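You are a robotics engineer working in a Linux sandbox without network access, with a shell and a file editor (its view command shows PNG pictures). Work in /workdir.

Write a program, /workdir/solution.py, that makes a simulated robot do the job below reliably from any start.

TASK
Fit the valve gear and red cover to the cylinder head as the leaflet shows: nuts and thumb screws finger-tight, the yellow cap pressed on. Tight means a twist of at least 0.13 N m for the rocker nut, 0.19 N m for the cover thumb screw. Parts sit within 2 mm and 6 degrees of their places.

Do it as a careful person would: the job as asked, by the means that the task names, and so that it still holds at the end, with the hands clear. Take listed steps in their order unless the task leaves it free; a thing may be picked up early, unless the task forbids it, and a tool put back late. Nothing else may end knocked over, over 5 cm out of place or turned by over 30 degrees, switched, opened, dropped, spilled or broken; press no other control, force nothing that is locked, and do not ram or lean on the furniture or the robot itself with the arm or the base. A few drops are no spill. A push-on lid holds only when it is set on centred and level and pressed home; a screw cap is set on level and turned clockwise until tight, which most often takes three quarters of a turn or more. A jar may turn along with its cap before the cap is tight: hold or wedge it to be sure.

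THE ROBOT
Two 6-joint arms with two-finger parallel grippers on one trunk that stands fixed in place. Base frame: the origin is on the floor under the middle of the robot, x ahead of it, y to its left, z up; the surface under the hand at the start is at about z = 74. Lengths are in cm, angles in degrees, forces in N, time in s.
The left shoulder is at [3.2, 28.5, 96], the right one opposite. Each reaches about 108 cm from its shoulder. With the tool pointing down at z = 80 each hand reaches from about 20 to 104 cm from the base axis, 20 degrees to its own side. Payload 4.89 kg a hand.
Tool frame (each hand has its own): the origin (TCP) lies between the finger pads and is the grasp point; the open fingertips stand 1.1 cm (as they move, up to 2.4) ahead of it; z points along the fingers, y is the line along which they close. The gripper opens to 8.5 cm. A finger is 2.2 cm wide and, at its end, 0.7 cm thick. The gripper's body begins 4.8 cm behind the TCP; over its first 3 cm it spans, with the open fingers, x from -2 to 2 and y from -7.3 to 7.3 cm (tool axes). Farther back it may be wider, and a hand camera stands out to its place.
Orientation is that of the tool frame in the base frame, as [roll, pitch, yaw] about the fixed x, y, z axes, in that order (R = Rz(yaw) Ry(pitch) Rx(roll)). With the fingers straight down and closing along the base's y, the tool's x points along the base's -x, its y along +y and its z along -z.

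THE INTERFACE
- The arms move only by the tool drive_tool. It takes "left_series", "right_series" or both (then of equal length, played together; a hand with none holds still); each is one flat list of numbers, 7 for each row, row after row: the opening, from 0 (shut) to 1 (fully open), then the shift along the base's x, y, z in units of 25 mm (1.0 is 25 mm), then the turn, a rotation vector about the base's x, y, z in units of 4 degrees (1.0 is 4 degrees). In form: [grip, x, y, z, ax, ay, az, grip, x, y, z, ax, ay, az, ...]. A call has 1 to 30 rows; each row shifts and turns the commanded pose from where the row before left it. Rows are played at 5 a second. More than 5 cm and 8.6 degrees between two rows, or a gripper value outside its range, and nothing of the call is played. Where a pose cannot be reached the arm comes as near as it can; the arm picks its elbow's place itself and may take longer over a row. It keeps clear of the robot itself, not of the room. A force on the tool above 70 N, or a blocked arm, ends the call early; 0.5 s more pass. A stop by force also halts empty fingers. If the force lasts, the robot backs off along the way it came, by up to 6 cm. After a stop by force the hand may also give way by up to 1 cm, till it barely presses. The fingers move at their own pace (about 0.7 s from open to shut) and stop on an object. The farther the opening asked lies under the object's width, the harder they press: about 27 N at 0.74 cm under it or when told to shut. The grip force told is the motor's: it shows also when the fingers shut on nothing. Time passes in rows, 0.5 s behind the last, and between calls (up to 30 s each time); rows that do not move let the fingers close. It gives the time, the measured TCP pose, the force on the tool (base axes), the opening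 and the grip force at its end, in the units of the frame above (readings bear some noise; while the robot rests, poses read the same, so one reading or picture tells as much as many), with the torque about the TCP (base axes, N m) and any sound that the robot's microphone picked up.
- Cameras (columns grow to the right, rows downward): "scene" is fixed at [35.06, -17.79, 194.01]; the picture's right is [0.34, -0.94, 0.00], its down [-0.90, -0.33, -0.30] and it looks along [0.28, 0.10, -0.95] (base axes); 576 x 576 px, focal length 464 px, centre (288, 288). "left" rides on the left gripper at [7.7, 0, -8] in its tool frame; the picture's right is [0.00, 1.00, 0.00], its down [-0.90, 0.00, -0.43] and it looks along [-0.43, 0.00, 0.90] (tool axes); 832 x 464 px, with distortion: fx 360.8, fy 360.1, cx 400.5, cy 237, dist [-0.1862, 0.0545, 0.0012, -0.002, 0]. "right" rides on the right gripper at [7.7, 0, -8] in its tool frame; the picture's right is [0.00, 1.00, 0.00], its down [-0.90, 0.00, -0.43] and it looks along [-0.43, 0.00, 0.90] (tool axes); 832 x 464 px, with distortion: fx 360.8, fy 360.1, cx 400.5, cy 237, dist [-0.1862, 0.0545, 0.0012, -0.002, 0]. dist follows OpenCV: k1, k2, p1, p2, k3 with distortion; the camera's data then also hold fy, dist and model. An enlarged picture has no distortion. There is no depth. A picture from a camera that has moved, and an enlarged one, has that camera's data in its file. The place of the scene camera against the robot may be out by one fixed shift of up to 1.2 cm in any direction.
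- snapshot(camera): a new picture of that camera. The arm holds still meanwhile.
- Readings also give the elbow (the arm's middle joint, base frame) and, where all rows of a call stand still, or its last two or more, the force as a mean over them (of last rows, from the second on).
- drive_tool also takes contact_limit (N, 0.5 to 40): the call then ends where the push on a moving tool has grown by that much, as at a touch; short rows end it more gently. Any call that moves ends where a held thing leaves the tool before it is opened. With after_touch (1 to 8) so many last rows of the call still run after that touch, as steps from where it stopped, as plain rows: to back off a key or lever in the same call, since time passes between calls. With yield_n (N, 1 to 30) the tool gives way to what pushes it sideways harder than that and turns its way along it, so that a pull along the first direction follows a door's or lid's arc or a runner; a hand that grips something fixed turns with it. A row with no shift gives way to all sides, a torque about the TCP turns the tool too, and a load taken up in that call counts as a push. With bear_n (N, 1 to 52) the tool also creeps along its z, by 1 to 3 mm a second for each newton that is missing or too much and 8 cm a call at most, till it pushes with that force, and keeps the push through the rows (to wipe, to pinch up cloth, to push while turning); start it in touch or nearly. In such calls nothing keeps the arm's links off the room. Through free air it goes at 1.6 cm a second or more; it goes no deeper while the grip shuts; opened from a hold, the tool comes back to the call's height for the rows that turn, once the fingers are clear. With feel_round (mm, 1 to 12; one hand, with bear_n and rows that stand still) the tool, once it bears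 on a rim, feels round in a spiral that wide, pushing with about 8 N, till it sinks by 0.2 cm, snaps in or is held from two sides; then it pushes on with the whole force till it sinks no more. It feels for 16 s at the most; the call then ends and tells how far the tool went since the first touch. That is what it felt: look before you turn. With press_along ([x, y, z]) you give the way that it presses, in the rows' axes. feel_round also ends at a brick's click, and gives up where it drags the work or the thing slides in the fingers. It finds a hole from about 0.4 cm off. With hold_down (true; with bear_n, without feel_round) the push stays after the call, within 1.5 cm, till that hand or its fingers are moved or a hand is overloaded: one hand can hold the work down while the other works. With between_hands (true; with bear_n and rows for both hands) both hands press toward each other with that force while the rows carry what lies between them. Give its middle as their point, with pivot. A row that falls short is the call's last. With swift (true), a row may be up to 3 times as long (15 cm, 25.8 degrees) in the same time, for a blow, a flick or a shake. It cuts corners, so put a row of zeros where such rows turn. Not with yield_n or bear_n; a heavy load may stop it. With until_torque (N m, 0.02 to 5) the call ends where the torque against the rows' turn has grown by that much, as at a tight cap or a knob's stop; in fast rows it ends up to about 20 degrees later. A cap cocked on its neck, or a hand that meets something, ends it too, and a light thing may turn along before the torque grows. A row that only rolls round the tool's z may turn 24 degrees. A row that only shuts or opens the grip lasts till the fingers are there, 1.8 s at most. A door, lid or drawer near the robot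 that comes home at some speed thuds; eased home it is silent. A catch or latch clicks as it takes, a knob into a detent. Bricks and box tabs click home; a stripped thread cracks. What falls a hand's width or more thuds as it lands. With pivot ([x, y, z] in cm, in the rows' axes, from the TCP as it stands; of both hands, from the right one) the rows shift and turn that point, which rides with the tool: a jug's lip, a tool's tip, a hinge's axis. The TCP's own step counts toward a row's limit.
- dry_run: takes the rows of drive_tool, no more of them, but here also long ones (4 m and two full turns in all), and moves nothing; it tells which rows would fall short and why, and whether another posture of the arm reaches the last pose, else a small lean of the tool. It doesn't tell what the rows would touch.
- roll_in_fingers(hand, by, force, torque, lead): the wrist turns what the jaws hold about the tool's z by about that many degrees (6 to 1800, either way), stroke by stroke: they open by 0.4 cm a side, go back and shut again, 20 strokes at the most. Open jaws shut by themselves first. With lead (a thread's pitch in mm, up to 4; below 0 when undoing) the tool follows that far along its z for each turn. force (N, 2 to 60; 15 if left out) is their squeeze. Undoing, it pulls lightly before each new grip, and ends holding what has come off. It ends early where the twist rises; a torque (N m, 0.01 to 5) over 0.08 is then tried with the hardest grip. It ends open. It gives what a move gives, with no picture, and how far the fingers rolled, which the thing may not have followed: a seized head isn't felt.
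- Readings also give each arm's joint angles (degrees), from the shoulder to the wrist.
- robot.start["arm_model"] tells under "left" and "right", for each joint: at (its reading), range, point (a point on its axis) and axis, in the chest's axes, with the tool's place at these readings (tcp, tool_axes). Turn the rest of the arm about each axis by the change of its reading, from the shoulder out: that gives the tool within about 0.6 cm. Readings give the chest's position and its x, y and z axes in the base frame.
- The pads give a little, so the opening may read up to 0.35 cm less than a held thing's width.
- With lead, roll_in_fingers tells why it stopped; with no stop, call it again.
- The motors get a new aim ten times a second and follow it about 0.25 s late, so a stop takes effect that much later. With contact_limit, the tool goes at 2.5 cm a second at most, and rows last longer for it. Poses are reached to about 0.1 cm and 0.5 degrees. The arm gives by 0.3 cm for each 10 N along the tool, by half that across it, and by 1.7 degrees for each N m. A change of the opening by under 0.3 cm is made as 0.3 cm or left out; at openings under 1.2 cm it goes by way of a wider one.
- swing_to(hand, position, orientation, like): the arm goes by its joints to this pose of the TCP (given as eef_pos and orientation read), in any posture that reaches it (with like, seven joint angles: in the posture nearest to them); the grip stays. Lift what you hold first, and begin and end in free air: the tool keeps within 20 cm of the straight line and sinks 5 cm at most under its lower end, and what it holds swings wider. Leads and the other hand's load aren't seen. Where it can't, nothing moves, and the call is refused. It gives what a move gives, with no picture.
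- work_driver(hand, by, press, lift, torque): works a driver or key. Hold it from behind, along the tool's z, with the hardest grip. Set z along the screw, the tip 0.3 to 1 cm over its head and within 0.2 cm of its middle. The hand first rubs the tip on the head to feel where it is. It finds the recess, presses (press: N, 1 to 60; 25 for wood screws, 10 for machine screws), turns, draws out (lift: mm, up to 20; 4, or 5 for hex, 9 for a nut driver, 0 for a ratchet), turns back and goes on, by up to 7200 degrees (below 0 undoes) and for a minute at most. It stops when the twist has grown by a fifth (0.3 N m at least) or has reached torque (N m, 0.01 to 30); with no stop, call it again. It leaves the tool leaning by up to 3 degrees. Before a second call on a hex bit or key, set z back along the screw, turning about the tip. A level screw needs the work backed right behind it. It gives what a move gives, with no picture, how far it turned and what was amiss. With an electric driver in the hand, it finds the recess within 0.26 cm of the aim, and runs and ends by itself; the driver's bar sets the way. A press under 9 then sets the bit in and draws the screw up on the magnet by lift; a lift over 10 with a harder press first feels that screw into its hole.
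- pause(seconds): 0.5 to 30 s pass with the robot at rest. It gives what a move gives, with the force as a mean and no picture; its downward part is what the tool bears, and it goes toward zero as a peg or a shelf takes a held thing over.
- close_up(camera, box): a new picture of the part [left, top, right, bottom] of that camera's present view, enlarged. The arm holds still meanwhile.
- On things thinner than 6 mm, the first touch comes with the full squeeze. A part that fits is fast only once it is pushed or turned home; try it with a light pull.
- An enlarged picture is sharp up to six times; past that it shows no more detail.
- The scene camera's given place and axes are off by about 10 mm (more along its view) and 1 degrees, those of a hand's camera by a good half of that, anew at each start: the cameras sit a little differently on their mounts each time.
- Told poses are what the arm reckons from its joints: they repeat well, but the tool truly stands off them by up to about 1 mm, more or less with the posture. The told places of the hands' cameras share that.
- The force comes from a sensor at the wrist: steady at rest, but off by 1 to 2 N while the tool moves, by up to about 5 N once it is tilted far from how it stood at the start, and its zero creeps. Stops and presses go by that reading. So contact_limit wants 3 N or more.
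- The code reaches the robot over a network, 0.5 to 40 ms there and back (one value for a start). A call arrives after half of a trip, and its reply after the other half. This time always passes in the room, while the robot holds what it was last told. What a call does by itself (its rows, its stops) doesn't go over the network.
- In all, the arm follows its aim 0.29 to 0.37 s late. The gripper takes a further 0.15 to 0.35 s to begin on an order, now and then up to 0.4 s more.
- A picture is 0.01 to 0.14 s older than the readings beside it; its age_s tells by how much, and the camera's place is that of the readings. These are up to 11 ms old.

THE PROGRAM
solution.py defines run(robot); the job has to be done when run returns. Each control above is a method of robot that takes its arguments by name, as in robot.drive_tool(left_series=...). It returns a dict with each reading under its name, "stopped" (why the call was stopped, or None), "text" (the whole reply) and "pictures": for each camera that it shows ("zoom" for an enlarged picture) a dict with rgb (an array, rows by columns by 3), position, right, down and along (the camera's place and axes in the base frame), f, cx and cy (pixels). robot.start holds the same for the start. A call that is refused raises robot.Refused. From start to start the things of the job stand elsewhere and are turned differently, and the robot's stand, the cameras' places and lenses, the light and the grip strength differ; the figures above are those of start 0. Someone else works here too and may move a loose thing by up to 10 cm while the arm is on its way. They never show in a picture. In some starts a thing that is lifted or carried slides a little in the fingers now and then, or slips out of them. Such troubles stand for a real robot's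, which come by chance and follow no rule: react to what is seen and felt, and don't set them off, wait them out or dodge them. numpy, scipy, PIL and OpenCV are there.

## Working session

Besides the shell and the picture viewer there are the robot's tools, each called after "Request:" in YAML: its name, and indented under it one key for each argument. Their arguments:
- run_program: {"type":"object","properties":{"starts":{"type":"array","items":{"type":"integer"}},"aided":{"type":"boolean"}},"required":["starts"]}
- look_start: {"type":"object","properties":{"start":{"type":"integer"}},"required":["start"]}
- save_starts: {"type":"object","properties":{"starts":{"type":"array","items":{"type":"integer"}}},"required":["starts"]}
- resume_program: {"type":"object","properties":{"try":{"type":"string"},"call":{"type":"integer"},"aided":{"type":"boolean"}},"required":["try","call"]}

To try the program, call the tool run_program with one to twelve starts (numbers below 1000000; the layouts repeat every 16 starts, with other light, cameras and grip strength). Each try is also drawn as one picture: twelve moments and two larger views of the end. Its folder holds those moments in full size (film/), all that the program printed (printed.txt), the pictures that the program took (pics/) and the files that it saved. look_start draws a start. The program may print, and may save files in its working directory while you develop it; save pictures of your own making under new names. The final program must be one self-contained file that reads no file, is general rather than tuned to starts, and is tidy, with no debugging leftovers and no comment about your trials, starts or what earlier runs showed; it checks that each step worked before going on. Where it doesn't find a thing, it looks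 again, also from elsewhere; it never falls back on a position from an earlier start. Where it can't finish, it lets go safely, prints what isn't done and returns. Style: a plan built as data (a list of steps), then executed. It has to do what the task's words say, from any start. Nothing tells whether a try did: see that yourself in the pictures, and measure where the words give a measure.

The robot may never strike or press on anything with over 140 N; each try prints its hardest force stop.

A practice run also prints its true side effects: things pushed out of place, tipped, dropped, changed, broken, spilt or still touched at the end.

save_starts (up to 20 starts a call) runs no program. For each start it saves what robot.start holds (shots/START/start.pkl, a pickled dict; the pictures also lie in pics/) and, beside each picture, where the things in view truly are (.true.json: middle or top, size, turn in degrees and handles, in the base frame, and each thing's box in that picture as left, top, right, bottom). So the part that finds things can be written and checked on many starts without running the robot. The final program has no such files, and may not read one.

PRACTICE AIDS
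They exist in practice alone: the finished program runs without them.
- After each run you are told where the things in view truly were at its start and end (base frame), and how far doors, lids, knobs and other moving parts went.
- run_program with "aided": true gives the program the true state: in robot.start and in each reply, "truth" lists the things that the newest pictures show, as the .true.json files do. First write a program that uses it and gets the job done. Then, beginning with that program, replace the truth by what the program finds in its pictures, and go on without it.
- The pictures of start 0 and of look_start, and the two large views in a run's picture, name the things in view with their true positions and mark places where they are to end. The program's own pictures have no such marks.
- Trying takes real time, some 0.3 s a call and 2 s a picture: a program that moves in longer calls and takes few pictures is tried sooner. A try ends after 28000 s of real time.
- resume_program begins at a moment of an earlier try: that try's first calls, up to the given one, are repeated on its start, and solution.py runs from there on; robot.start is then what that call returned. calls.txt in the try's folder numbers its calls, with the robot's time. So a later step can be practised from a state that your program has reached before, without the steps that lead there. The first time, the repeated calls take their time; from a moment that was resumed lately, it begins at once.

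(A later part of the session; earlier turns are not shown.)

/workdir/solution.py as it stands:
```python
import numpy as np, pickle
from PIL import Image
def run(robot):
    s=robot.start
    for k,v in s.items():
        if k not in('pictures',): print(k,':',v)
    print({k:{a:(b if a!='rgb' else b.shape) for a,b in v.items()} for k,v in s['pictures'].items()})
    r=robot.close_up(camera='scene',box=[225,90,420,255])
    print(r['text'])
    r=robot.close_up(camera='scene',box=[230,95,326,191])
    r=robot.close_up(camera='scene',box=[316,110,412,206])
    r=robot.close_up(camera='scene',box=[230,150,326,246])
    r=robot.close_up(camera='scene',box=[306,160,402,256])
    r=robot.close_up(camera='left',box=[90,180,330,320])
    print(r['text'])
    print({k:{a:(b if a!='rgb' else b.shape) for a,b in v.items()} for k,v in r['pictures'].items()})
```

View /workdir/view/m0.png

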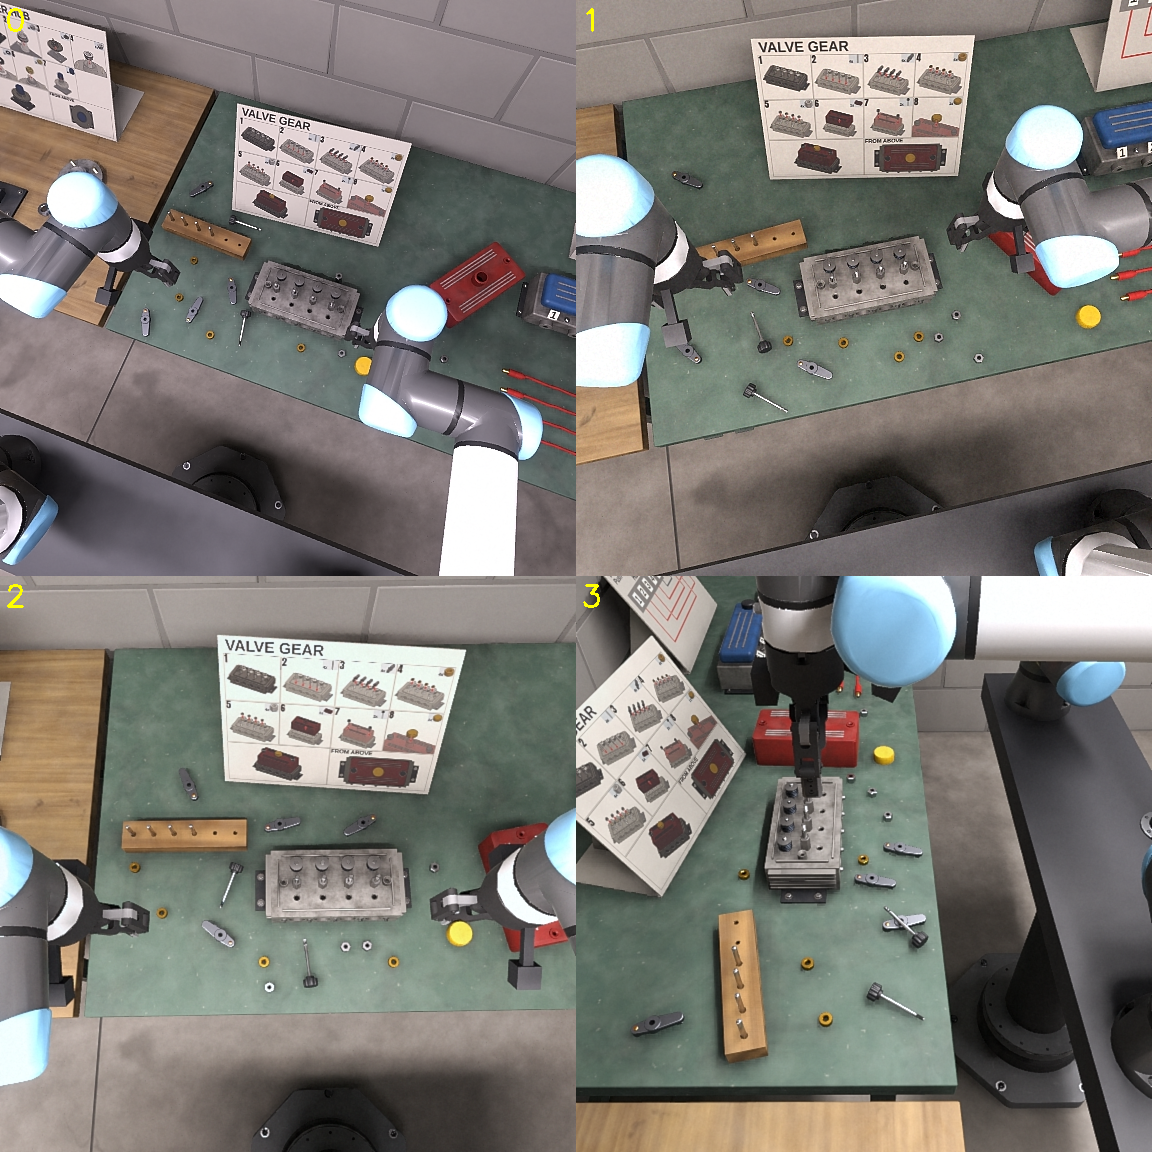

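View /workdir/view/m1.png

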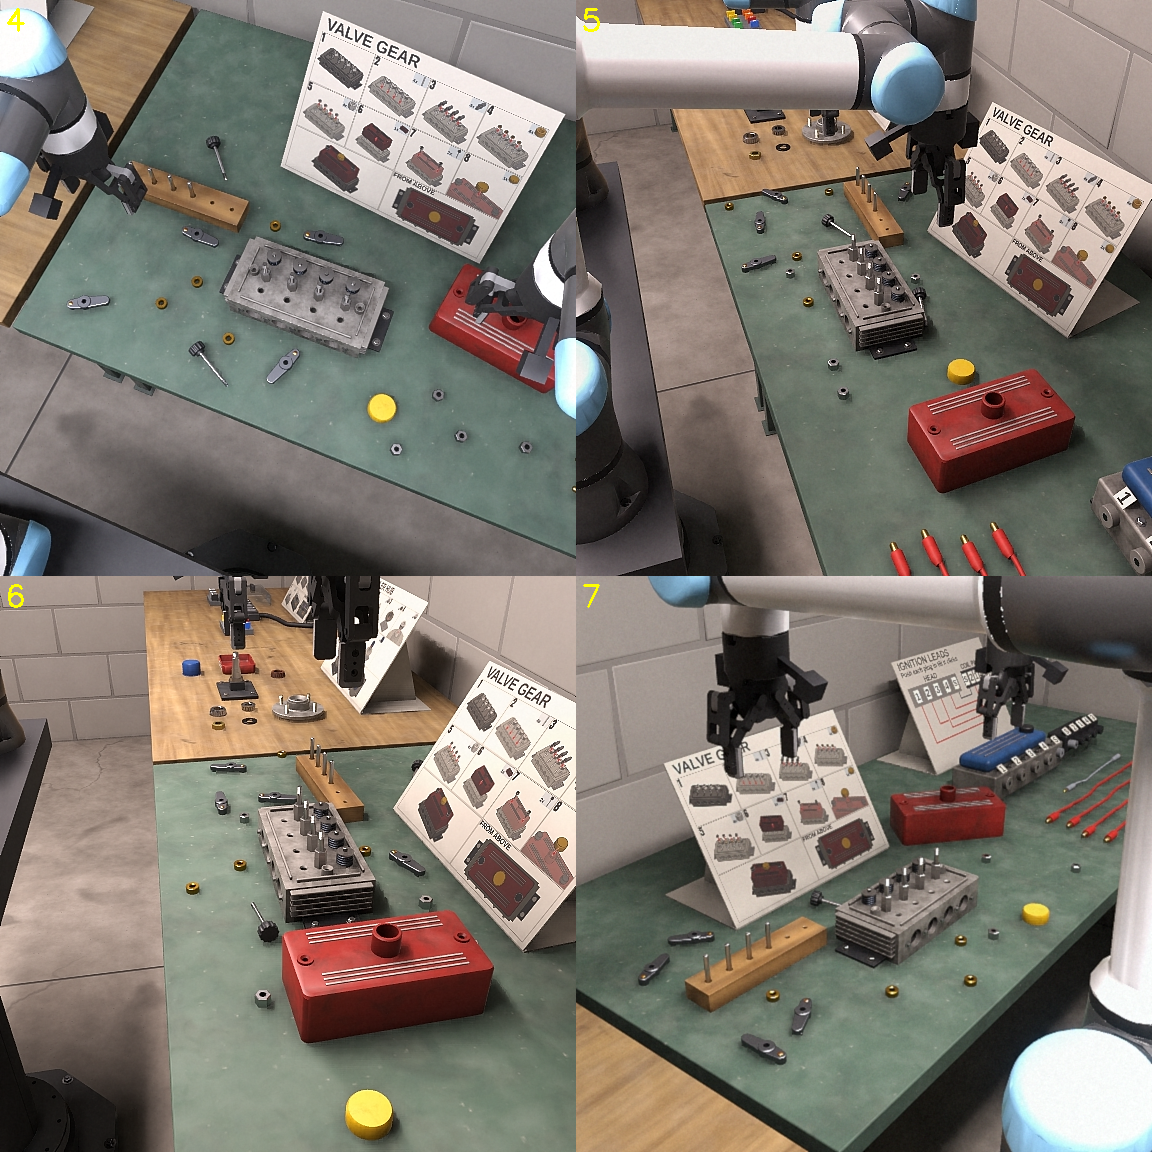

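View /workdir/view/m2.png

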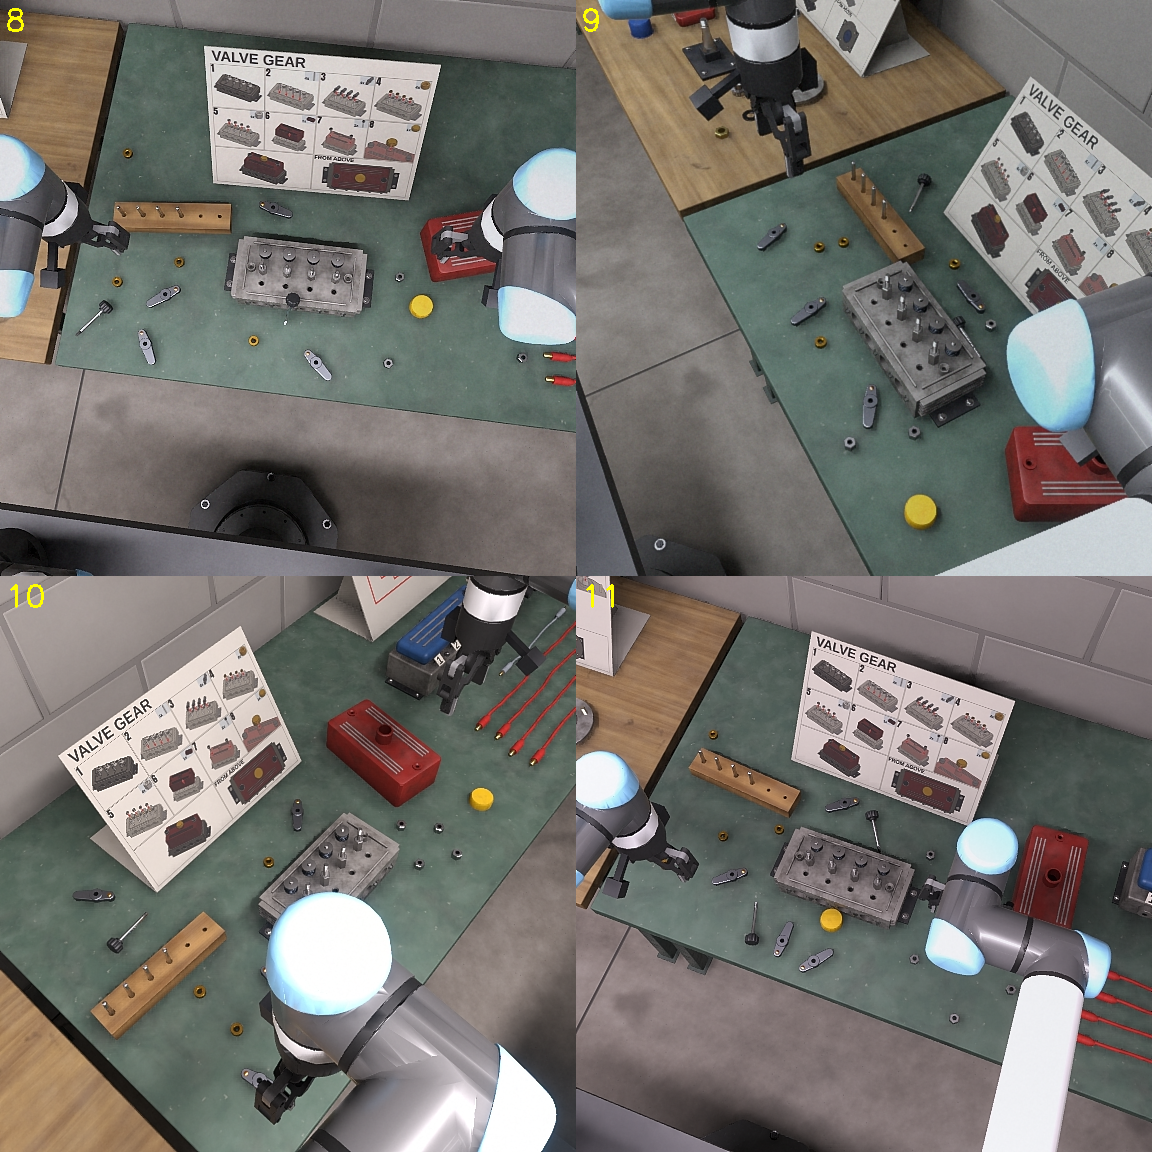

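View /workdir/view/m3.png

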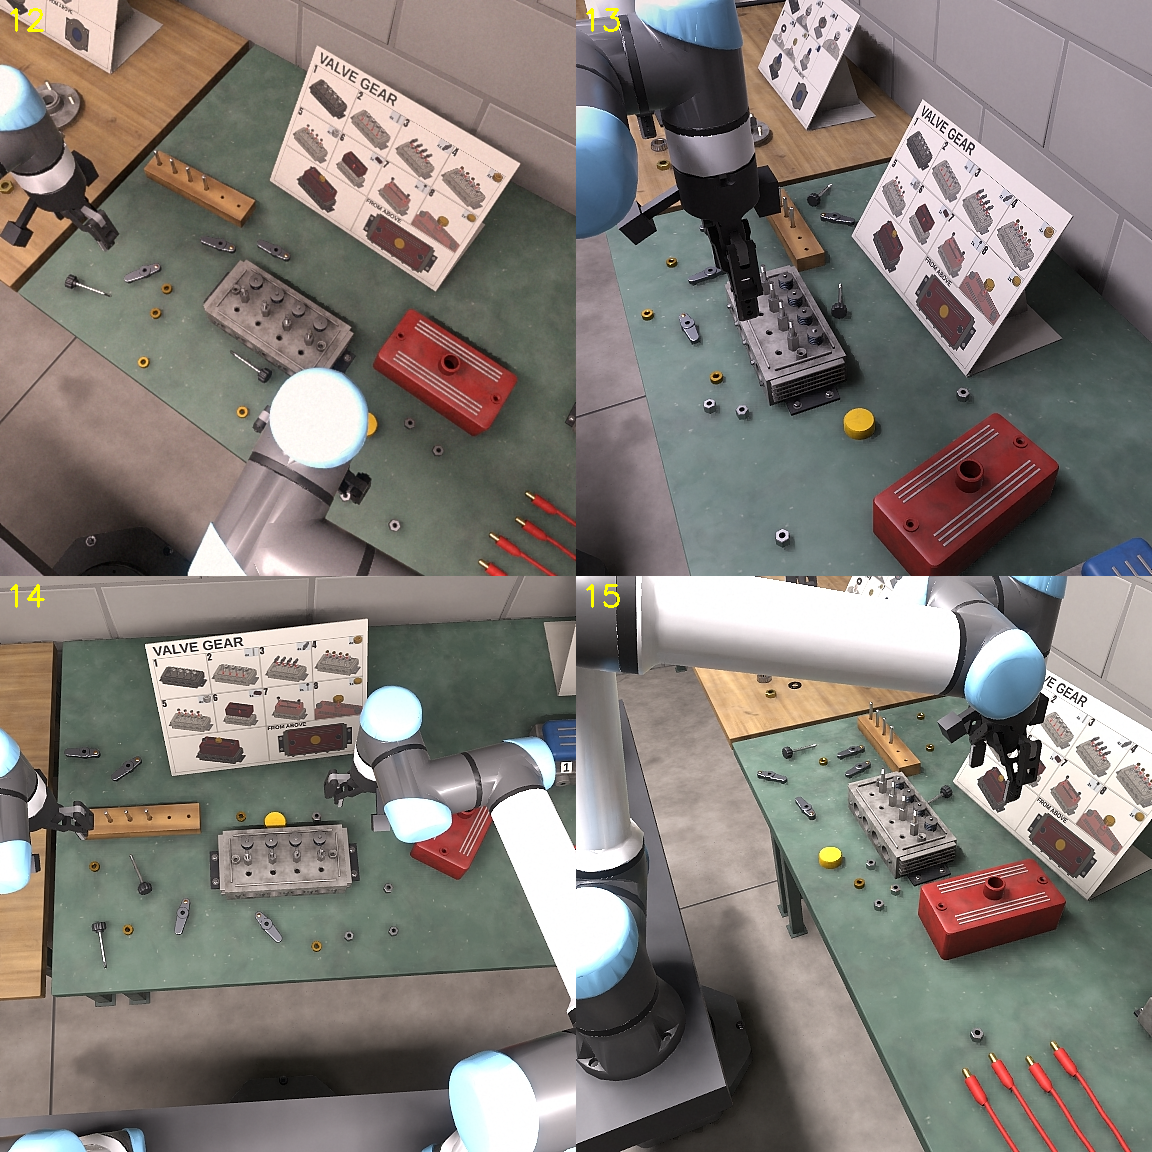

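```bash
cd /workdir; cat > dev/tr.py <<'EOF'
import json
for s in range(16):
    seen={}
    for c in('scene','left','right'):
        for t in json.load(open(f'shots/{s}/pics/000_{c}.true.json'))['things']:
            seen[(t['name'],tuple(t['centre']))]=t
    print(s,len(seen))
    by={}
    for (n,c),t in seen.items(): by.setdefault(n,[]).append(t)
    for n,l in sorted(by.items()):
        print('   ',n,l[0]['size'],' | '.join(f"{t['centre'][0]:.1f},{t['centre'][1]:.1f},{t['centre'][2]:.1f} y{t['yaw']:.0f}"+(f" t{t['tilt']}" if t['tilt'] else '') for t in l))
EOF
python3 dev/tr.py
```

```text
0 16
    pivot collar [2.0, 2.0, 1.0] 68.5,24.1,74.5 y-125 | 50.9,11.9,74.5 y-174 | 57.5,23.6,74.5 y109 | 55.5,-11.2,74.5 y-17
    pushrod [0.8, 0.8, 7.2] 76.8,33.3,78.2 y-93 | 76.7,29.3,78.2 y-93 | 76.5,25.3,78.2 y-93 | 76.3,21.4,78.2 y-93
    rocker arm [2.4, 7.6, 1.5] 55.7,18.4,74.7 y-96 | 48.4,29.0,74.7 y115 | 63.9,11.0,74.7 y118 | 89.3,30.7,74.7 y53
    rocker cover [22.4, 11.6, 9.8] 85.2,-47.6,78.9 y143
    rocker nut [1.7, 2.0, 1.4] 77.0,-14.4,74.7 y40 | 64.8,-45.9,74.7 y138 | 57.6,-21.3,74.7 y-16
1 16
    pivot collar [2.0, 2.0, 1.0] 53.5,10.3,74.5 y-3 | 50.8,-0.6,74.5 y97 | 45.7,-10.9,74.5 y158 | 48.9,-15.8,74.5 y7
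    pushrod [0.8, 0.8, 7.2] 73.6,25.1,78.2 y-85 | 74.0,21.1,78.2 y-85 | 74.3,17.1,78.2 y-85 | 74.7,13.1,78.2 y-85
    rocker arm [2.4, 7.6, 1.5] 46.7,6.1,74.7 y145 | 94.1,26.1,74.7 y144 | 66.0,13.5,74.7 y148 | 55.9,30.5,74.7 y-52
    rocker cover [22.4, 11.6, 9.8] 63.9,-44.6,78.9 y31
    rocker nut [1.7, 2.0, 1.4] 51.6,-24.3,74.7 y-145 | 42.0,-26.4,74.7 y171 | 47.8,-19.6,74.7 y26
2 16
    pivot collar [2.0, 2.0, 1.0] 72.0,41.1,74.5 y80 | 53.0,15.6,74.5 y-124 | 62.7,35.3,74.5 y145 | 52.6,-8.9,74.5 y53
    pushrod [0.8, 0.8, 7.2] 78.0,41.0,78.2 y-90 | 78.0,37.0,78.2 y-90 | 78.0,33.0,78.2 y-90 | 78.0,29.0,78.2 y-90
    rocker arm [2.4, 7.6, 1.5] 80.5,11.7,74.7 y-167 | 89.7,31.0,74.7 y-65 | 58.5,24.3,74.7 y-37 | 80.1,-4.0,74.7 y29
    rocker cover [22.4, 11.6, 9.8] 66.0,-35.1,78.9 y-170
    rocker nut [1.7, 2.0, 1.4] 48.3,14.6,74.7 y-34 | 55.7,-4.0,74.7 y-41 | 55.6,0.1,74.7 y-178
3 16
    pivot collar [2.0, 2.0, 1.0] 68.2,5.8,74.5 y-74 | 52.1,34.4,74.5 y105 | 46.5,2.3,74.5 y-151 | 55.4,24.8,74.5 y29
    pushrod [0.8, 0.8, 7.2] 63.2,38.1,78.2 y-78 | 64.0,34.2,78.2 y-78 | 64.9,30.3,78.2 y-78 | 65.7,26.3,78.2 y-78
    rocker arm [2.4, 7.6, 1.5] 44.4,7.7,74.7 y78 | 39.6,16.9,74.7 y103 | 76.8,35.0,74.7 y108 | 39.0,-0.1,74.7 y75
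    rocker cover [22.4, 11.6, 9.8] 58.7,-31.9,78.9 y-3
    rocker nut [1.7, 2.0, 1.4] 49.1,-21.2,74.7 y-89 | 41.5,-9.2,74.7 y158 | 44.6,-16.5,74.7 y51
4 16
    pivot collar [2.0, 2.0, 1.0] 52.2,30.8,74.5 y111 | 74.0,17.8,74.5 y-29 | 50.5,17.0,74.5 y90 | 58.3,26.7,74.5 y124
    pushrod [0.8, 0.8, 7.2] 73.0,46.0,78.2 y-90 | 73.0,42.0,78.2 y-90 | 73.0,38.0,78.2 y-90 | 73.0,34.0,78.2 y-90
    rocker arm [2.4, 7.6, 1.5] 66.7,29.9,74.7 y177 | 49.5,6.2,74.7 y69 | 74.8,8.5,74.7 y-170 | 47.4,43.0,74.7 y-151
    rocker cover [22.4, 11.6, 9.8] 68.9,-26.6,78.9 y-100
    rocker nut [1.7, 2.0, 1.4] 51.4,-35.3,74.7 y77 | 54.4,-19.7,74.7 y-140 | 43.3,-16.0,74.7 y-160
5 16
    pivot collar [2.0, 2.0, 1.0] 62.0,34.4,74.5 y51 | 48.1,11.1,74.5 y171 | 46.3,-4.4,74.5 y135 | 38.6,35.3,74.5 y-138
    pushrod [0.8, 0.8, 7.2] 68.0,31.0,78.2 y-90 | 68.0,27.0,78.2 y-90 | 68.0,23.0,78.2 y-90 | 68.0,19.0,78.2 y-90
    rocker arm [2.4, 7.6, 1.5] 78.8,28.6,74.7 y146 | 40.1,11.0,74.7 y-78 | 49.5,36.4,74.7 y33 | 43.8,26.3,74.7 y-12
    rocker cover [22.4, 11.6, 9.8] 63.2,-46.5,78.9 y4
    rocker nut [1.7, 2.0, 1.4] 68.3,-4.1,74.7 y-23 | 45.3,5.5,74.7 y-11 | 45.7,-22.7,74.7 y18
6 16
    pivot collar [2.0, 2.0, 1.0] 66.3,38.4,74.5 y166 | 43.4,-9.7,74.5 y47 | 51.3,-4.6,74.5 y14 | 72.1,-4.1,74.5 y7
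    pushrod [0.8, 0.8, 7.2] 70.7,28.8,78.2 y-86 | 71.0,24.8,78.2 y-86 | 71.3,20.8,78.2 y-86 | 71.6,16.8,78.2 y-86
    rocker arm [2.4, 7.6, 1.5] 53.9,32.9,74.7 y76 | 61.4,17.2,74.7 y-108 | 77.5,-9.0,74.7 y-157 | 50.7,17.5,74.7 y-2
    rocker cover [22.4, 11.6, 9.8] 64.3,-36.0,78.9 y1
    rocker nut [1.7, 2.0, 1.4] 54.1,10.6,74.7 y54 | 78.6,-30.4,74.7 y-132 | 49.9,-34.8,74.7 y-101
7 16
    pivot collar [2.0, 2.0, 1.0] 39.1,1.1,74.5 y152 | 46.3,-7.6,74.5 y-97 | 60.0,22.5,74.5 y150 | 46.8,10.8,74.5 y14
    pushrod [0.8, 0.8, 7.2] 67.3,28.3,78.2 y-93 | 67.1,24.3,78.2 y-93 | 66.9,20.3,78.2 y-93 | 66.7,16.3,78.2 y-93
    rocker arm [2.4, 7.6, 1.5] 79.2,29.0,74.7 y-160 | 81.5,19.6,74.7 y-39 | 52.6,31.9,74.7 y-88 | 53.3,23.6,74.7 y30
    rocker cover [22.4, 11.6, 9.8] 72.9,-44.4,78.9 y51
    rocker nut [1.7, 2.0, 1.4] 63.2,-26.0,74.7 y156 | 43.0,-12.5,74.7 y-27 | 42.5,-43.6,74.7 y-55
8 16
    pivot collar [2.0, 2.0, 1.0] 53.3,4.6,74.5 y-126 | 67.7,22.3,74.5 y91 | 90.6,37.7,74.5 y160 | 61.9,34.4,74.5 y68
    pushrod [0.8, 0.8, 7.2] 75.8,34.8,78.2 y-84 | 76.2,30.9,78.2 y-84 | 76.6,26.9,78.2 y-84 | 77.0,22.9,78.2 y-84
    rocker arm [2.4, 7.6, 1.5] 81.6,3.8,74.7 y166 | 50.1,-8.8,74.7 y138 | 60.0,24.3,74.7 y37 | 49.3,25.8,74.7 y119
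    rocker cover [22.4, 11.6, 9.8] 78.7,-39.2,78.9 y107
    rocker nut [1.7, 2.0, 1.4] 62.6,-46.2,74.7 y145 | 56.6,-49.0,74.7 y77 | 52.1,-22.7,74.7 y-72
9 16
    pivot collar [2.0, 2.0, 1.0] 63.3,28.5,74.5 y131 | 67.9,27.4,74.5 y21 | 54.0,9.5,74.5 y150 | 83.3,12.8,74.5 y100
    pushrod [0.8, 0.8, 7.2] 76.5,39.1,78.2 y-90 | 76.5,35.1,78.2 y-90 | 76.5,31.1,78.2 y-90 | 76.5,27.1,78.2 y-90
    rocker arm [2.4, 7.6, 1.5] 56.6,35.1,74.7 y114 | 81.7,5.1,74.7 y1 | 55.0,16.1,74.7 y103 | 55.4,-5.0,74.7 y145
    rocker cover [22.4, 11.6, 9.8] 77.3,-31.0,78.9 y151
    rocker nut [1.7, 2.0, 1.4] 59.1,-12.3,74.7 y39 | 49.6,-9.1,74.7 y-19 | 81.1,-1.7,74.7 y148
10 16
    pivot collar [2.0, 2.0, 1.0] 53.2,5.9,74.5 y22 | 67.1,22.4,74.5 y-95 | 76.1,21.7,74.5 y51 | 84.2,-4.9,74.5 y27
    pushrod [0.8, 0.8, 7.2] 83.4,33.7,78.2 y-93 | 83.2,29.7,78.2 y-93 | 83.0,25.7,78.2 y-93 | 82.8,21.7,78.2 y-93
    rocker arm [2.4, 7.6, 1.5] 67.2,12.2,74.7 y87 | 58.3,25.9,74.7 y103 | 87.2,-16.9,74.7 y39 | 103.8,21.4,74.7 y-51
    rocker cover [22.4, 11.6, 9.8] 83.1,-39.2,78.9 y169
    rocker nut [1.7, 2.0, 1.4] 62.1,-22.7,74.7 y48 | 57.9,-29.2,74.7 y-34 | 63.9,-32.3,74.7 y111
11 16
    pivot collar [2.0, 2.0, 1.0] 94.6,37.4,74.5 y169 | 78.2,14.4,74.5 y-117 | 72.6,24.9,74.5 y-48 | 62.4,33.6,74.5 y-35
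    pushrod [0.8, 0.8, 7.2] 86.5,35.3,78.2 y-95 | 86.1,31.4,78.2 y-95 | 85.7,27.4,78.2 y-95 | 85.4,23.4,78.2 y-95
    rocker arm [2.4, 7.6, 1.5] 64.7,19.7,74.7 y41 | 56.2,4.1,74.7 y-91 | 88.4,3.9,74.7 y37 | 54.5,-3.7,74.7 y-128
    rocker cover [22.4, 11.6, 9.8] 84.4,-42.0,78.9 y4
    rocker nut [1.7, 2.0, 1.4] 83.8,-17.6,74.7 y-137 | 62.3,-41.5,74.7 y14 | 53.1,-32.8,74.7 y-22
12 16
    pivot collar [2.0, 2.0, 1.0] 60.7,18.2,74.5 y-91 | 51.9,13.7,74.5 y-95 | 55.1,-7.1,74.5 y-79 | 66.0,19.8,74.5 y82
    pushrod [0.8, 0.8, 7.2] 86.8,38.4,78.2 y-86 | 87.1,34.4,78.2 y-86 | 87.4,30.4,78.2 y-86 | 87.7,26.4,78.2 y-86
    rocker arm [2.4, 7.6, 1.5] 65.9,25.9,74.7 y60 | 85.1,7.4,74.7 y6 | 68.2,39.3,74.7 y-19 | 79.7,17.5,74.7 y16
    rocker cover [22.4, 11.6, 9.8] 81.5,-32.9,78.9 y89
    rocker nut [1.7, 2.0, 1.4] 69.5,-39.4,74.7 y153 | 54.6,-39.5,74.7 y80 | 70.7,-32.9,74.7 y178
13 16
    pivot collar [2.0, 2.0, 1.0] 53.9,20.9,74.5 y-173 | 65.0,24.6,74.5 y-57 | 47.1,7.8,74.5 y149 | 54.5,-11.5,74.5 y151
    pushrod [0.8, 0.8, 7.2] 78.0,31.0,78.2 y-90 | 78.0,27.0,78.2 y-90 | 78.0,23.0,78.2 y-90 | 78.0,19.0,78.2 y-90
    rocker arm [2.4, 7.6, 1.5] 64.9,30.4,74.7 y112 | 53.0,1.3,74.7 y-175 | 88.3,21.2,74.7 y-132 | 59.4,14.2,74.7 y99
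    rocker cover [22.4, 11.6, 9.8] 78.7,-47.7,78.9 y-165
    rocker nut [1.7, 2.0, 1.4] 88.4,-30.5,74.7 y52 | 56.4,-20.1,74.7 y-110 | 55.5,-41.9,74.7 y-140
14 16
    pivot collar [2.0, 2.0, 1.0] 73.3,5.3,74.5 y16 | 50.5,28.9,74.5 y63 | 64.1,35.7,74.5 y-138 | 44.9,-8.4,74.5 y-117
    pushrod [0.8, 0.8, 7.2] 73.0,36.0,78.2 y-90 | 73.0,32.0,78.2 y-90 | 73.0,28.0,78.2 y-90 | 73.0,24.0,78.2 y-90
    rocker arm [2.4, 7.6, 1.5] 89.8,38.7,74.7 y-5 | 52.6,18.0,74.7 y74 | 49.4,0.9,74.7 y126 | 85.6,29.2,74.7 y37
    rocker cover [22.4, 11.6, 9.8] 69.2,-39.7,78.9 y148
    rocker nut [1.7, 2.0, 1.4] 55.9,-23.8,74.7 y59 | 46.5,-14.9,74.7 y131 | 72.2,-10.4,74.7 y-178
15 16
    pivot collar [2.0, 2.0, 1.0] 87.6,26.2,74.5 y-19 | 56.5,16.5,74.5 y-5 | 82.7,11.9,74.5 y-70 | 48.6,-23.8,74.5 y-26
    pushrod [0.8, 0.8, 7.2] 73.0,26.0,78.2 y-90 | 73.0,22.0,78.2 y-90 | 73.0,18.0,78.2 y-90 | 73.0,14.0,78.2 y-90
    rocker arm [2.4, 7.6, 1.5] 46.7,1.4,74.7 y8 | 43.3,15.1,74.7 y-134 | 62.8,10.2,74.7 y110 | 64.0,17.5,74.7 y98
    rocker cover [22.4, 11.6, 9.8] 66.2,-40.7,78.9 y175
    rocker nut [1.7, 2.0, 1.4] 52.6,-20.2,74.7 y80 | 54.1,-28.1,74.7 y-143 | 49.7,-30.4,74.7 y168
```

```bash
cd /workdir; cat > dev/base0.py <<'EOF'
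import numpy as np, pickle, time, cv2
from scipy.spatial.transform import Rotation as Rot
DOWN=np.diag([-1.,1,-1])
def Rz(d): return Rot.from_euler('z',d,degrees=True).as_matrix()
def Ry(d): return Rot.from_euler('y',d,degrees=True).as_matrix()
def Rx(d): return Rot.from_euler('x',d,degrees=True).as_matrix()
def tool(yaw,pitch=0,roll=0): return Rz(yaw)@Ry(pitch)@Rx(roll)@DOWN
LOG=[]
class Arm:
    def __init__(s,robot,side):
        s.r=robot; s.side=side; s.grip=1.0; s.take(robot.start)
    def take(s,rep):
        s.rep=rep
        s.p=np.array(rep[s.side+'_eef_pos'],float)
        s.R=Rot.from_euler('xyz',rep[s.side+'_orientation'],degrees=True).as_matrix()
        s.F=np.array(rep[s.side+'_wrist_force']); s.M=np.array(rep[s.side+'_moment']); s.w=rep[s.side+'_grip_width']; s.ff=rep[s.side+'_finger_force']
        s.q=rep[s.side+'_joint angles']
        return rep
    def say(s,tag=''):
        print(f"{tag} t={s.rep['time_s']} p={s.p} o={s.rep[s.side+'_orientation']} F={s.F} M={s.M} w={s.w} ff={s.ff} stop={s.rep['stopped']}")
    def rows(s,rows,**k):
        return s.take(s.r.drive_tool(**{s.side+'_series':[float(v) for r in rows for v in r]},**k))
    def move(s,p,R=None,step=4.0,turn=8.0,**k):
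        R=s.R if R is None else R
        d=np.array(p,float)-s.p; w=Rot.from_matrix(R@s.R.T).as_rotvec(degrees=True)
        n=int(max(1,np.ceil(np.linalg.norm(d)/step),np.ceil(np.linalg.norm(w)/turn)))
        row=[s.grip,*(d/n/2.5),*(w/n/4)]
        while n>0:
            m=min(n,30); n-=m
            rep=s.rows([row]*m,**k)
            if rep['stopped']: break
        return rep
    def jaw(s,w):
        s.grip=float(np.clip(w/8.5,0,1)); return s.rows([[s.grip,0,0,0,0,0,0]])
    def snap(s,tag=''):
        rep=s.take(s.r.snapshot(camera=s.side)); pic=rep['pictures'][s.side]
        LOG.append(dict(tag=tag,side=s.side,p=s.p,R=s.R,q=s.q,w=s.w,pic=pic)); return pic
    def zoom(s,box,tag='',cam=None):
        rep=s.r.close_up(camera=cam or s.side,box=[float(b) for b in box]); pic=rep['pictures']['zoom']
        LOG.append(dict(tag=tag,side=s.side,p=s.p,R=s.R,q=s.q,w=s.w,pic=pic)); return pic
    def pix(s,P):
        c=s.R.T@(np.array(P,float)-s.p)-np.array([7.7,0,-8]); 
        x=c[1]; y=c@[-.9036,0,-.4284]; z=c@[-.4284,0,.9036]; x/=z; y/=z
        r2=x*x+y*y; k=1-.1862*r2+.0545*r2*r2
        return np.array([400.5+360.8*x*k,237+360.1*y*k]),z
    def zoom_at(s,P,size,tag=''):
        c,z=s.pix(P); h=max(38.7,min(231,size/2*360/z)); w=h*832/464
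        c=np.clip(c,[w,h],[832-w,464-h])
        return s.zoom([c[0]-w,c[1]-h,c[0]+w,c[1]+h],tag)
    def aim(s,P,dist,yaw,pitch=0,roll=0,v=0.0):
        R=tool(yaw,pitch,roll); al=R@np.array([-.4284,0,.9036])+v*(R@np.array([-.9036,0,-.4284])); al/=np.linalg.norm(al)
        return s.move(np.array(P)-dist*al-R@np.array([7.7,0,-8]),R)
def save(): pickle.dump(LOG,open('log.pkl','wb'))
EOF
cat > dev/e1.py <<'EOF'
def run(robot):
    t0=time.time()
    L=Arm(robot,'left'); R=Arm(robot,'right')
    rep=R.move([50,-50,108]); print(rep['text']); print(rep.keys(), rep['pictures'].keys()); print(time.time()-t0)
    H=np.array([68,0,81.])
    for yaw,pitch,dist in [(0,0,28),(0,25,28),(-60,0,28),(-120,0,28),(60,0,28),(0,-15,28),(0,0,40)]:
        L.aim(H,dist,yaw,pitch); L.say(); print(L.q)
        L.snap('head'); L.zoom_at(H,14,'headz'); print(time.time()-t0)
    save()
EOF
cat dev/base0.py dev/e1.py > solution.py
```

```text
(no output)
```

Request:
run_program:
  starts: [2]

```text
start 2: the program crashed; ended at 6 s after 3 calls; force stops 0; side effects: none; picture: runs/003_start2/film.png
truly, at the start (base frame, cm): pushrod middle [78.0, 41.0, 78.2], turned -90.0 degrees; rocker arm middle [80.5, 11.7, 74.7], turned -167.0 degrees; pivot collar middle [72.0, 41.1, 74.5], turned 80.0 degrees; pushrod middle [78.0, 37.0, 78.2], turned -90.0 degrees; rocker arm middle [89.7, 31.0, 74.7], turned -65.0 degrees; pivot collar middle [53.0, 15.6, 74.5], turned -124.0 degrees; pushrod middle [78.0, 33.0, 78.2], turned -90.0 degrees; rocker arm middle [58.5, 24.3, 74.7], turned -37.0 degrees; pivot collar middle [62.7, 35.3, 74.5], turned 145.0 degrees; pushrod middle [78.0, 29.0, 78.2], turned -90.0 degrees; rocker arm middle [80.1, -4.0, 74.7], turned 29.0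 degrees; pivot collar middle [52.6, -8.9, 74.5], turned 53.0 degrees; rocker cover middle [66.0, -35.1, 78.9], turned -170.0 degrees; rocker nut middle [48.3, 14.6, 74.7], turned -34.0 degrees; rocker nut middle [55.7, -4.0, 74.7], turned -41.0 degrees; rocker nut middle [55.6, 0.1, 74.7], turned -178.0 degrees
truly, at the end (base frame, cm): pushrod middle [78.0, 41.0, 78.2], turned -90.0 degrees; rocker arm middle [80.5, 11.7, 74.7], turned -167.0 degrees; pivot collar middle [72.0, 41.1, 74.5], turned 80.0 degrees; pushrod middle [78.0, 37.0, 78.2], turned -90.0 degrees; rocker arm middle [89.7, 31.0, 74.7], turned -65.0 degrees; pivot collar middle [53.0, 15.6, 74.5], turned -124.0 degrees; pushrod middle [78.0, 33.0, 78.2], turned -90.0 degrees; rocker arm middle [58.5, 24.3, 74.7], turned -37.0 degrees; pivot collar middle [62.7, 35.3, 74.5], turned 145.0 degrees; pushrod middle [78.0, 29.0, 78.2], turned -90.0 degrees; rocker arm middle [80.1, -4.0, 74.7], turned 29.0 degrees; pivot collar middle [52.6, -8.9, 74.5], turned 53.0 degrees; rocker cover middle [66.0, -35.1, 78.9], turned -170.0 degrees; rocker nut middle [48.3, 14.6, 74.7], turned -34.0 degrees; rocker nut middle [55.7, -4.0, 74.7], turned -41.0 degrees; rocker nut middle [55.6, 0.1, 74.7], turned -178.0 degrees
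time_s: 2.9
left_eef_pos: [53.66, 34.53, 112.07]
left_orientation: [-180.0, -0.1, -180.0]
left_wrist_force: [-0.3, 0.2, 0.0]
left_moment: [-0.04, -0.05, 0.0]
left_grip_width: 8.51
left_finger_force: 0.0
left_joint angles: [-7.2, -3.7, 0.0, 96.9, 93.1, 90.0, -7.2]
left_elbow: [3.3, 41.0, 138.41]
right_eef_pos: [50.04, -49.99, 108.04]
right_orientation: [179.9, 0.0, 180.0]
right_wrist_force: [0.3, 0.4, -0.2]
right_moment: [-0.03, 0.06, 0.0]
right_grip_width: 8.51
right_finger_force: 0.0
right_joint angles: [-27.8, -8.2, 0.0, 106.7, 98.5, 89.9, -27.8]
right_elbow: [0.9, -38.6, 138.11]
right joints allow a turn about the tool's z of: [200.0, -140.0]
chest position: [0.0, 0.02, 95.99]
chest axes: [[1.0, -0.0001, 0.0], [0.0001, 1.0, 0.0], [0.0, 0.0, 1.0]]
dict_keys(['stopped', 'text', 'time_s', 'left_eef_pos', 'left_orientation', 'left_wrist_force', 'left_moment', 'left_grip_width', 'left_finger_force', 'left_joint angles', 'left_elbow', 'right_eef_pos', 'right_orientation', 'right_wrist_force', 'right_moment', 'right_grip_width', 'right_finger_force', 'right_joint angles', 'right_elbow', "right joints allow a turn about the tool's z of", 'chest position', 'chest axes', 'pictures']) dict_keys([])
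1.1956307888031006
 t=6.4 p=[63.75 -0.   98.26] o=[-180.0, -0.1, -180.0] F=[-0.5  0.2  0. ] M=[-0.03 -0.06  0.  ] w=8.51 ff=0.1 stop=None
[25.2, 31.5, 0.0, 73.0, 104.4, 90.0, 25.2]
Traceback (most recent call last):
  File "solution.py", line 61, in run
    L.snap('head'); L.zoom_at(H,14,'headz'); print(time.time()-t0)
    ~~~~~~^^^^^^^^
  File "solution.py", line 36, in snap
    rep=s.take(s.r.snapshot(camera=s.side)); pic=rep['pictures'][s.side]
  File "solution.py", line 14, in take
    s.p=np.array(rep[s.side+'_eef_pos'],float)
                 ~~~^^^^^^^^^^^^^^^^^^^
KeyError: 'left_eef_pos'
```

```bash
cd /workdir; d=$(ls -d runs/* | tail -1); ls $d $d/pics; cat $d/printed.txt
```

```text
runs/003_start2:
calls.txt
film
film.png
pics
printed.txt
solution.py

runs/003_start2/pics:
000_left.json
000_left.png
000_right.json
000_right.png
000_scene.json
000_scene.png
004_left.json
004_left.png
time_s: 2.9
left_eef_pos: [53.66, 34.53, 112.07]
left_orientation: [-180.0, -0.1, -180.0]
left_wrist_force: [-0.3, 0.2, 0.0]
left_moment: [-0.04, -0.05, 0.0]
left_grip_width: 8.51
left_finger_force: 0.0
left_joint angles: [-7.2, -3.7, 0.0, 96.9, 93.1, 90.0, -7.2]
left_elbow: [3.3, 41.0, 138.41]
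right_eef_pos: [50.04, -49.99, 108.04]
right_orientation: [179.9, 0.0, 180.0]
right_wrist_force: [0.3, 0.4, -0.2]
right_moment: [-0.03, 0.06, 0.0]
right_grip_width: 8.51
right_finger_force: 0.0
right_joint angles: [-27.8, -8.2, 0.0, 106.7, 98.5, 89.9, -27.8]
right_elbow: [0.9, -38.6, 138.11]
right joints allow a turn about the tool's z of: [200.0, -140.0]
chest position: [0.0, 0.02, 95.99]
chest axes: [[1.0, -0.0001, 0.0], [0.0001, 1.0, 0.0], [0.0, 0.0, 1.0]]
dict_keys(['stopped', 'text', 'time_s', 'left_eef_pos', 'left_orientation', 'left_wrist_force', 'left_moment', 'left_grip_width', 'left_finger_force', 'left_joint angles', 'left_elbow', 'right_eef_pos', 'right_orientation', 'right_wrist_force', 'right_moment', 'right_grip_width', 'right_finger_force', 'right_joint angles', 'right_elbow', "right joints allow a turn about the tool's z of", 'chest position', 'chest axes', 'pictures']) dict_keys([])
1.1956307888031006
 t=6.4 p=[63.75 -0.   98.26] o=[-180.0, -0.1, -180.0] F=[-0.5  0.2  0. ] M=[-0.03 -0.06  0.  ] w=8.51 ff=0.1 stop=None
[25.2, 31.5, 0.0, 73.0, 104.4, 90.0, 25.2]
Traceback (most recent call last):
  File "solution.py", line 61, in run
    L.snap('head'); L.zoom_at(H,14,'headz'); print(time.time()-t0)
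    ~~~~~~^^^^^^^^
  File "solution.py", line 36, in snap
    rep=s.take(s.r.snapshot(camera=s.side)); pic=rep['pictures'][s.side]
  File "solution.py", line 14, in take
    s.p=np.array(rep[s.side+'_eef_pos'],float)
                 ~~~^^^^^^^^^^^^^^^^^^^
KeyError: 'left_eef_pos'
```

```bash
cd /workdir; sed -i "s/rep=s.take(s.r.snapshot(camera=s.side)); pic/rep=s.r.snapshot(camera=s.side); pic/" dev/base0.py
cat > dev/e1.py <<'EOF'
def run(robot):
    t0=time.time()
    L=Arm(robot,'left'); R=Arm(robot,'right')
    rep=R.move([50,-50,108])
    H=np.array([68,0,81.])
    for yaw,pitch,dist in [(0,0,28),(0,25,28),(-60,0,28),(-120,0,28),(60,0,28),(0,-15,28),(0,0,40)]:
        L.aim(H,dist,yaw,pitch); L.say(); print(L.q)
        L.snap('head'); L.zoom_at(H,14,'headz'); print(time.time()-t0)
    for nm,P in [('rocker',[58.5,24.3,75]),('collar',[53,15.6,74.5]),('nut',[48.3,14.6,74.7]),('screw',[68,21,75]),('rod',[78,29,79])]:
        for yaw,pitch,dist in [(0,0,26),(0,25,26)]:
            L.aim(P,dist,yaw,pitch); L.say(); L.zoom_at(P,10 if nm in('rocker','screw','rod') else 4,nm)
    print(time.time()-t0)
    save()
EOF
cat dev/base0.py dev/e1.py > solution.py
```

```text
(no output)
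```

Request:
run_program:
  starts: [2]
  aided: true

```text
start 2: the program ran to its end; ended at 28 s after 42 calls; force stops 0; side effects: none; picture: runs/004_start2/film.png
truly, at the start (base frame, cm): pushrod middle [78.0, 41.0, 78.2], turned -90.0 degrees; rocker arm middle [80.5, 11.7, 74.7], turned -167.0 degrees; pivot collar middle [72.0, 41.1, 74.5], turned 80.0 degrees; pushrod middle [78.0, 37.0, 78.2], turned -90.0 degrees; rocker arm middle [89.7, 31.0, 74.7], turned -65.0 degrees; pivot collar middle [53.0, 15.6, 74.5], turned -124.0 degrees; pushrod middle [78.0, 33.0, 78.2], turned -90.0 degrees; rocker arm middle [58.5, 24.3, 74.7], turned -37.0 degrees; pivot collar middle [62.7, 35.3, 74.5], turned 145.0 degrees; pushrod middle [78.0, 29.0, 78.2], turned -90.0 degrees; rocker arm middle [80.1, -4.0, 74.7], turned 29.0 degrees; pivot collar middle [52.6, -8.9, 74.5], turned 53.0 degrees; rocker cover middle [66.0, -35.1, 78.9], turned -170.0 degrees; rocker nut middle [48.3, 14.6, 74.7], turned -34.0 degrees; rocker nut middle [55.7, -4.0, 74.7], turned -41.0 degrees; rocker nut middle [55.6, 0.1, 74.7], turned -178.0 degrees
truly, at the end (base frame, cm): pushrod middle [78.0, 41.0, 78.2], turned -90.0 degrees; rocker arm middle [80.5, 11.7, 74.7], turned -167.0 degrees; pivot collar middle [72.0, 41.1, 74.5], turned 80.0 degrees; pushrod middle [78.0, 37.0, 78.2], turned -90.0 degrees; rocker arm middle [89.7, 31.0, 74.7], turned -65.0 degrees; pivot collar middle [53.0, 15.6, 74.5], turned -124.0 degrees; pushrod middle [78.0, 33.0, 78.2], turned -90.0 degrees; rocker arm middle [58.5, 24.3, 74.7], turned -37.0 degrees; pivot collar middle [62.7, 35.3, 74.5], turned 145.0 degrees; pushrod middle [78.0, 29.0, 78.2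], turned -90.0 degrees; rocker arm middle [80.1, -4.0, 74.7], turned 29.0 degrees; pivot collar middle [52.6, -8.9, 74.5], turned 53.0 degrees; rocker cover middle [66.0, -35.1, 78.9], turned -170.0 degrees; rocker nut middle [48.3, 14.6, 74.7], turned -34.0 degrees; rocker nut middle [55.7, -4.0, 74.7], turned -41.0 degrees; rocker nut middle [55.6, 0.1, 74.7], turned -178.0 degrees
  0.  ] w=8.51 ff=0.1 stop=None
[25.2, 31.5, 0.0, 73.0, 104.4, 90.0, 25.2]
4.990617275238037
 t=8.2 p=[7.143e+01 1.000e-02 9.853e+01] o=[179.9, -24.9, -180.0] F=[-0.7  0.3  0.1] M=[-0.02 -0.08  0.05] w=8.51 ff=0.1 stop=None
[20.2, 65.1, 0.0, 9.2, 50.8, 81.7, 18.4]
7.273380517959595
 t=10.8 p=[65.86  3.76 98.28] o=[-179.9, 0.0, 119.9] F=[0.6 0.1 0.5] M=[-0.01  0.08 -0.01] w=8.51 ff=0.1 stop=None
[21.7, 31.0, 0.0, 73.7, 104.6, 89.9, -38.5]
9.986904859542847
 t=13.2 p=[70.17  3.6  98.23] o=[179.9, -0.1, 60.0] F=[-0.1  0.  -0.4] M=[-0.02 -0.01  0.01] w=8.51 ff=0.1 stop=None
[20.6, 36.2, 0.0, 65.3, 101.6, 90.1, -99.4]
12.428087949752808
 t=16.2 p=[68.25  0.32 98.26] o=[-179.9, -0.1, -18.9] F=[ 0.1  0.5 -0.5] M=[-0.07  0.04 -0.01] w=8.51 ff=0.0 stop=None
[23.5, 36.4, 0.0, 64.9, 101.4, 90.1, -175.4]
15.160101652145386
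 t=18.0 p=[68.13  0.23 98.26] o=[-179.4, 0.1, -18.9] F=[ 0.1  0.5 -0.5] M=[-0.06  0.02 -0.01] w=8.51 ff=0.0 stop=None
[23.8, 36.6, 0.0, 64.7, 101.1, 90.6, -175.1]
17.366194486618042
 t=19.0 p=[68.16  0.15 98.29] o=[-179.4, 0.1, -19.4] F=[-0.1  0.5 -0.5] M=[-0.07  0.01 -0.01] w=8.51 ff=0.1 stop=None
[23.9, 36.6, 0.0, 64.5, 101.1, 90.6, -175.5]
19.422382593154907
 t=19.9 p=[68.03  0.11 98.28] o=[-179.4, 0.1, -19.4] F=[ 0.3  0.2 -0.4] M=[-0.03  0.05 -0.02] w=8.51 ff=0.1 stop=None
 t=20.9 p=[6.797e+01 9.000e-02 9.818e+01] o=[-179.4, 0.0, -19.4] F=[ 0.4  0.3 -0.3] M=[-0.03  0.08  0.  ] w=8.51 ff=0.0 stop=None
 t=21.8 p=[67.97  0.1  98.18] o=[-179.4, 0.1, -19.4] F=[-0.1  0.2  0.1] M=[-0.03  0.    0.  ] w=8.51 ff=0.1 stop=None
 t=22.7 p=[6.782e+01 3.000e-02 9.818e+01] o=[-179.4, 0.1, -19.4] F=[ 0.   0.1 -0.3] M=[-0.02  0.01 -0.01] w=8.51 ff=0.0 stop=None
 t=23.6 p=[6.773e+01 3.000e-02 9.820e+01] o=[-179.0, 0.2, -19.4] F=[ 0.1  0.4 -0.1] M=[-0.05  0.03  0.  ] w=8.51 ff=0.0 stop=None
 t=24.6 p=[ 6.765e+01 -9.000e-02  9.809e+01] o=[-179.0, 0.2, -19.4] F=[-0.2  0.  -0.5] M=[ 0.02 -0.01  0.  ] w=8.51 ff=0.1 stop=None
 t=25.5 p=[ 6.765e+01 -9.000e-02  9.810e+01] o=[-178.8, -0.2, -19.8] F=[ 0.2  0.1 -0.1] M=[-0.01  0.05  0.  ] w=8.51 ff=0.0 stop=None
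 t=26.4 p=[ 6.754e+01 -9.000e-02  9.809e+01] o=[-178.9, -0.2, -19.7] F=[-0.2  0.6  0.1] M=[-0.07 -0.02 -0.01] w=8.51 ff=0.1 stop=None
 t=27.3 p=[ 6.754e+01 -9.000e-02  9.809e+01] o=[-178.9, -0.2, -19.7] F=[-0.1  0.5  0.3] M=[-0.07  0.    0.  ] w=8.51 ff=0.0 stop=None
 t=28.2 p=[ 6.754e+01 -9.000e-02  9.809e+01] o=[-178.9, -0.2, -19.7] F=[-0.1  0.4  0.3] M=[-0.05  0.   -0.01] w=8.51 ff=0.1 stop=None
32.61631512641907
```

```bash
cd /workdir; d=$(ls -d runs/* | tail -1); ls $d $d/pics | grep -v json
```

```text
runs/004_start2:
calls.txt
film
film.png
log.pkl
pics
printed.txt
solution.py

runs/004_start2/pics:
000_left.png
000_right.png
000_scene.png
004_left.png
005_zoom.png
007_left.png
008_zoom.png
010_left.png
011_zoom.png
014_left.png
015_zoom.png
017_left.png
018_zoom.png
020_left.png
021_zoom.png
024_left.png
025_zoom.png
027_zoom.png
029_zoom.png
031_zoom.png
033_zoom.png
035_zoom.png
038_zoom.png
040_zoom.png
042_zoom.png
044_zoom.png
046_zoom.png
```

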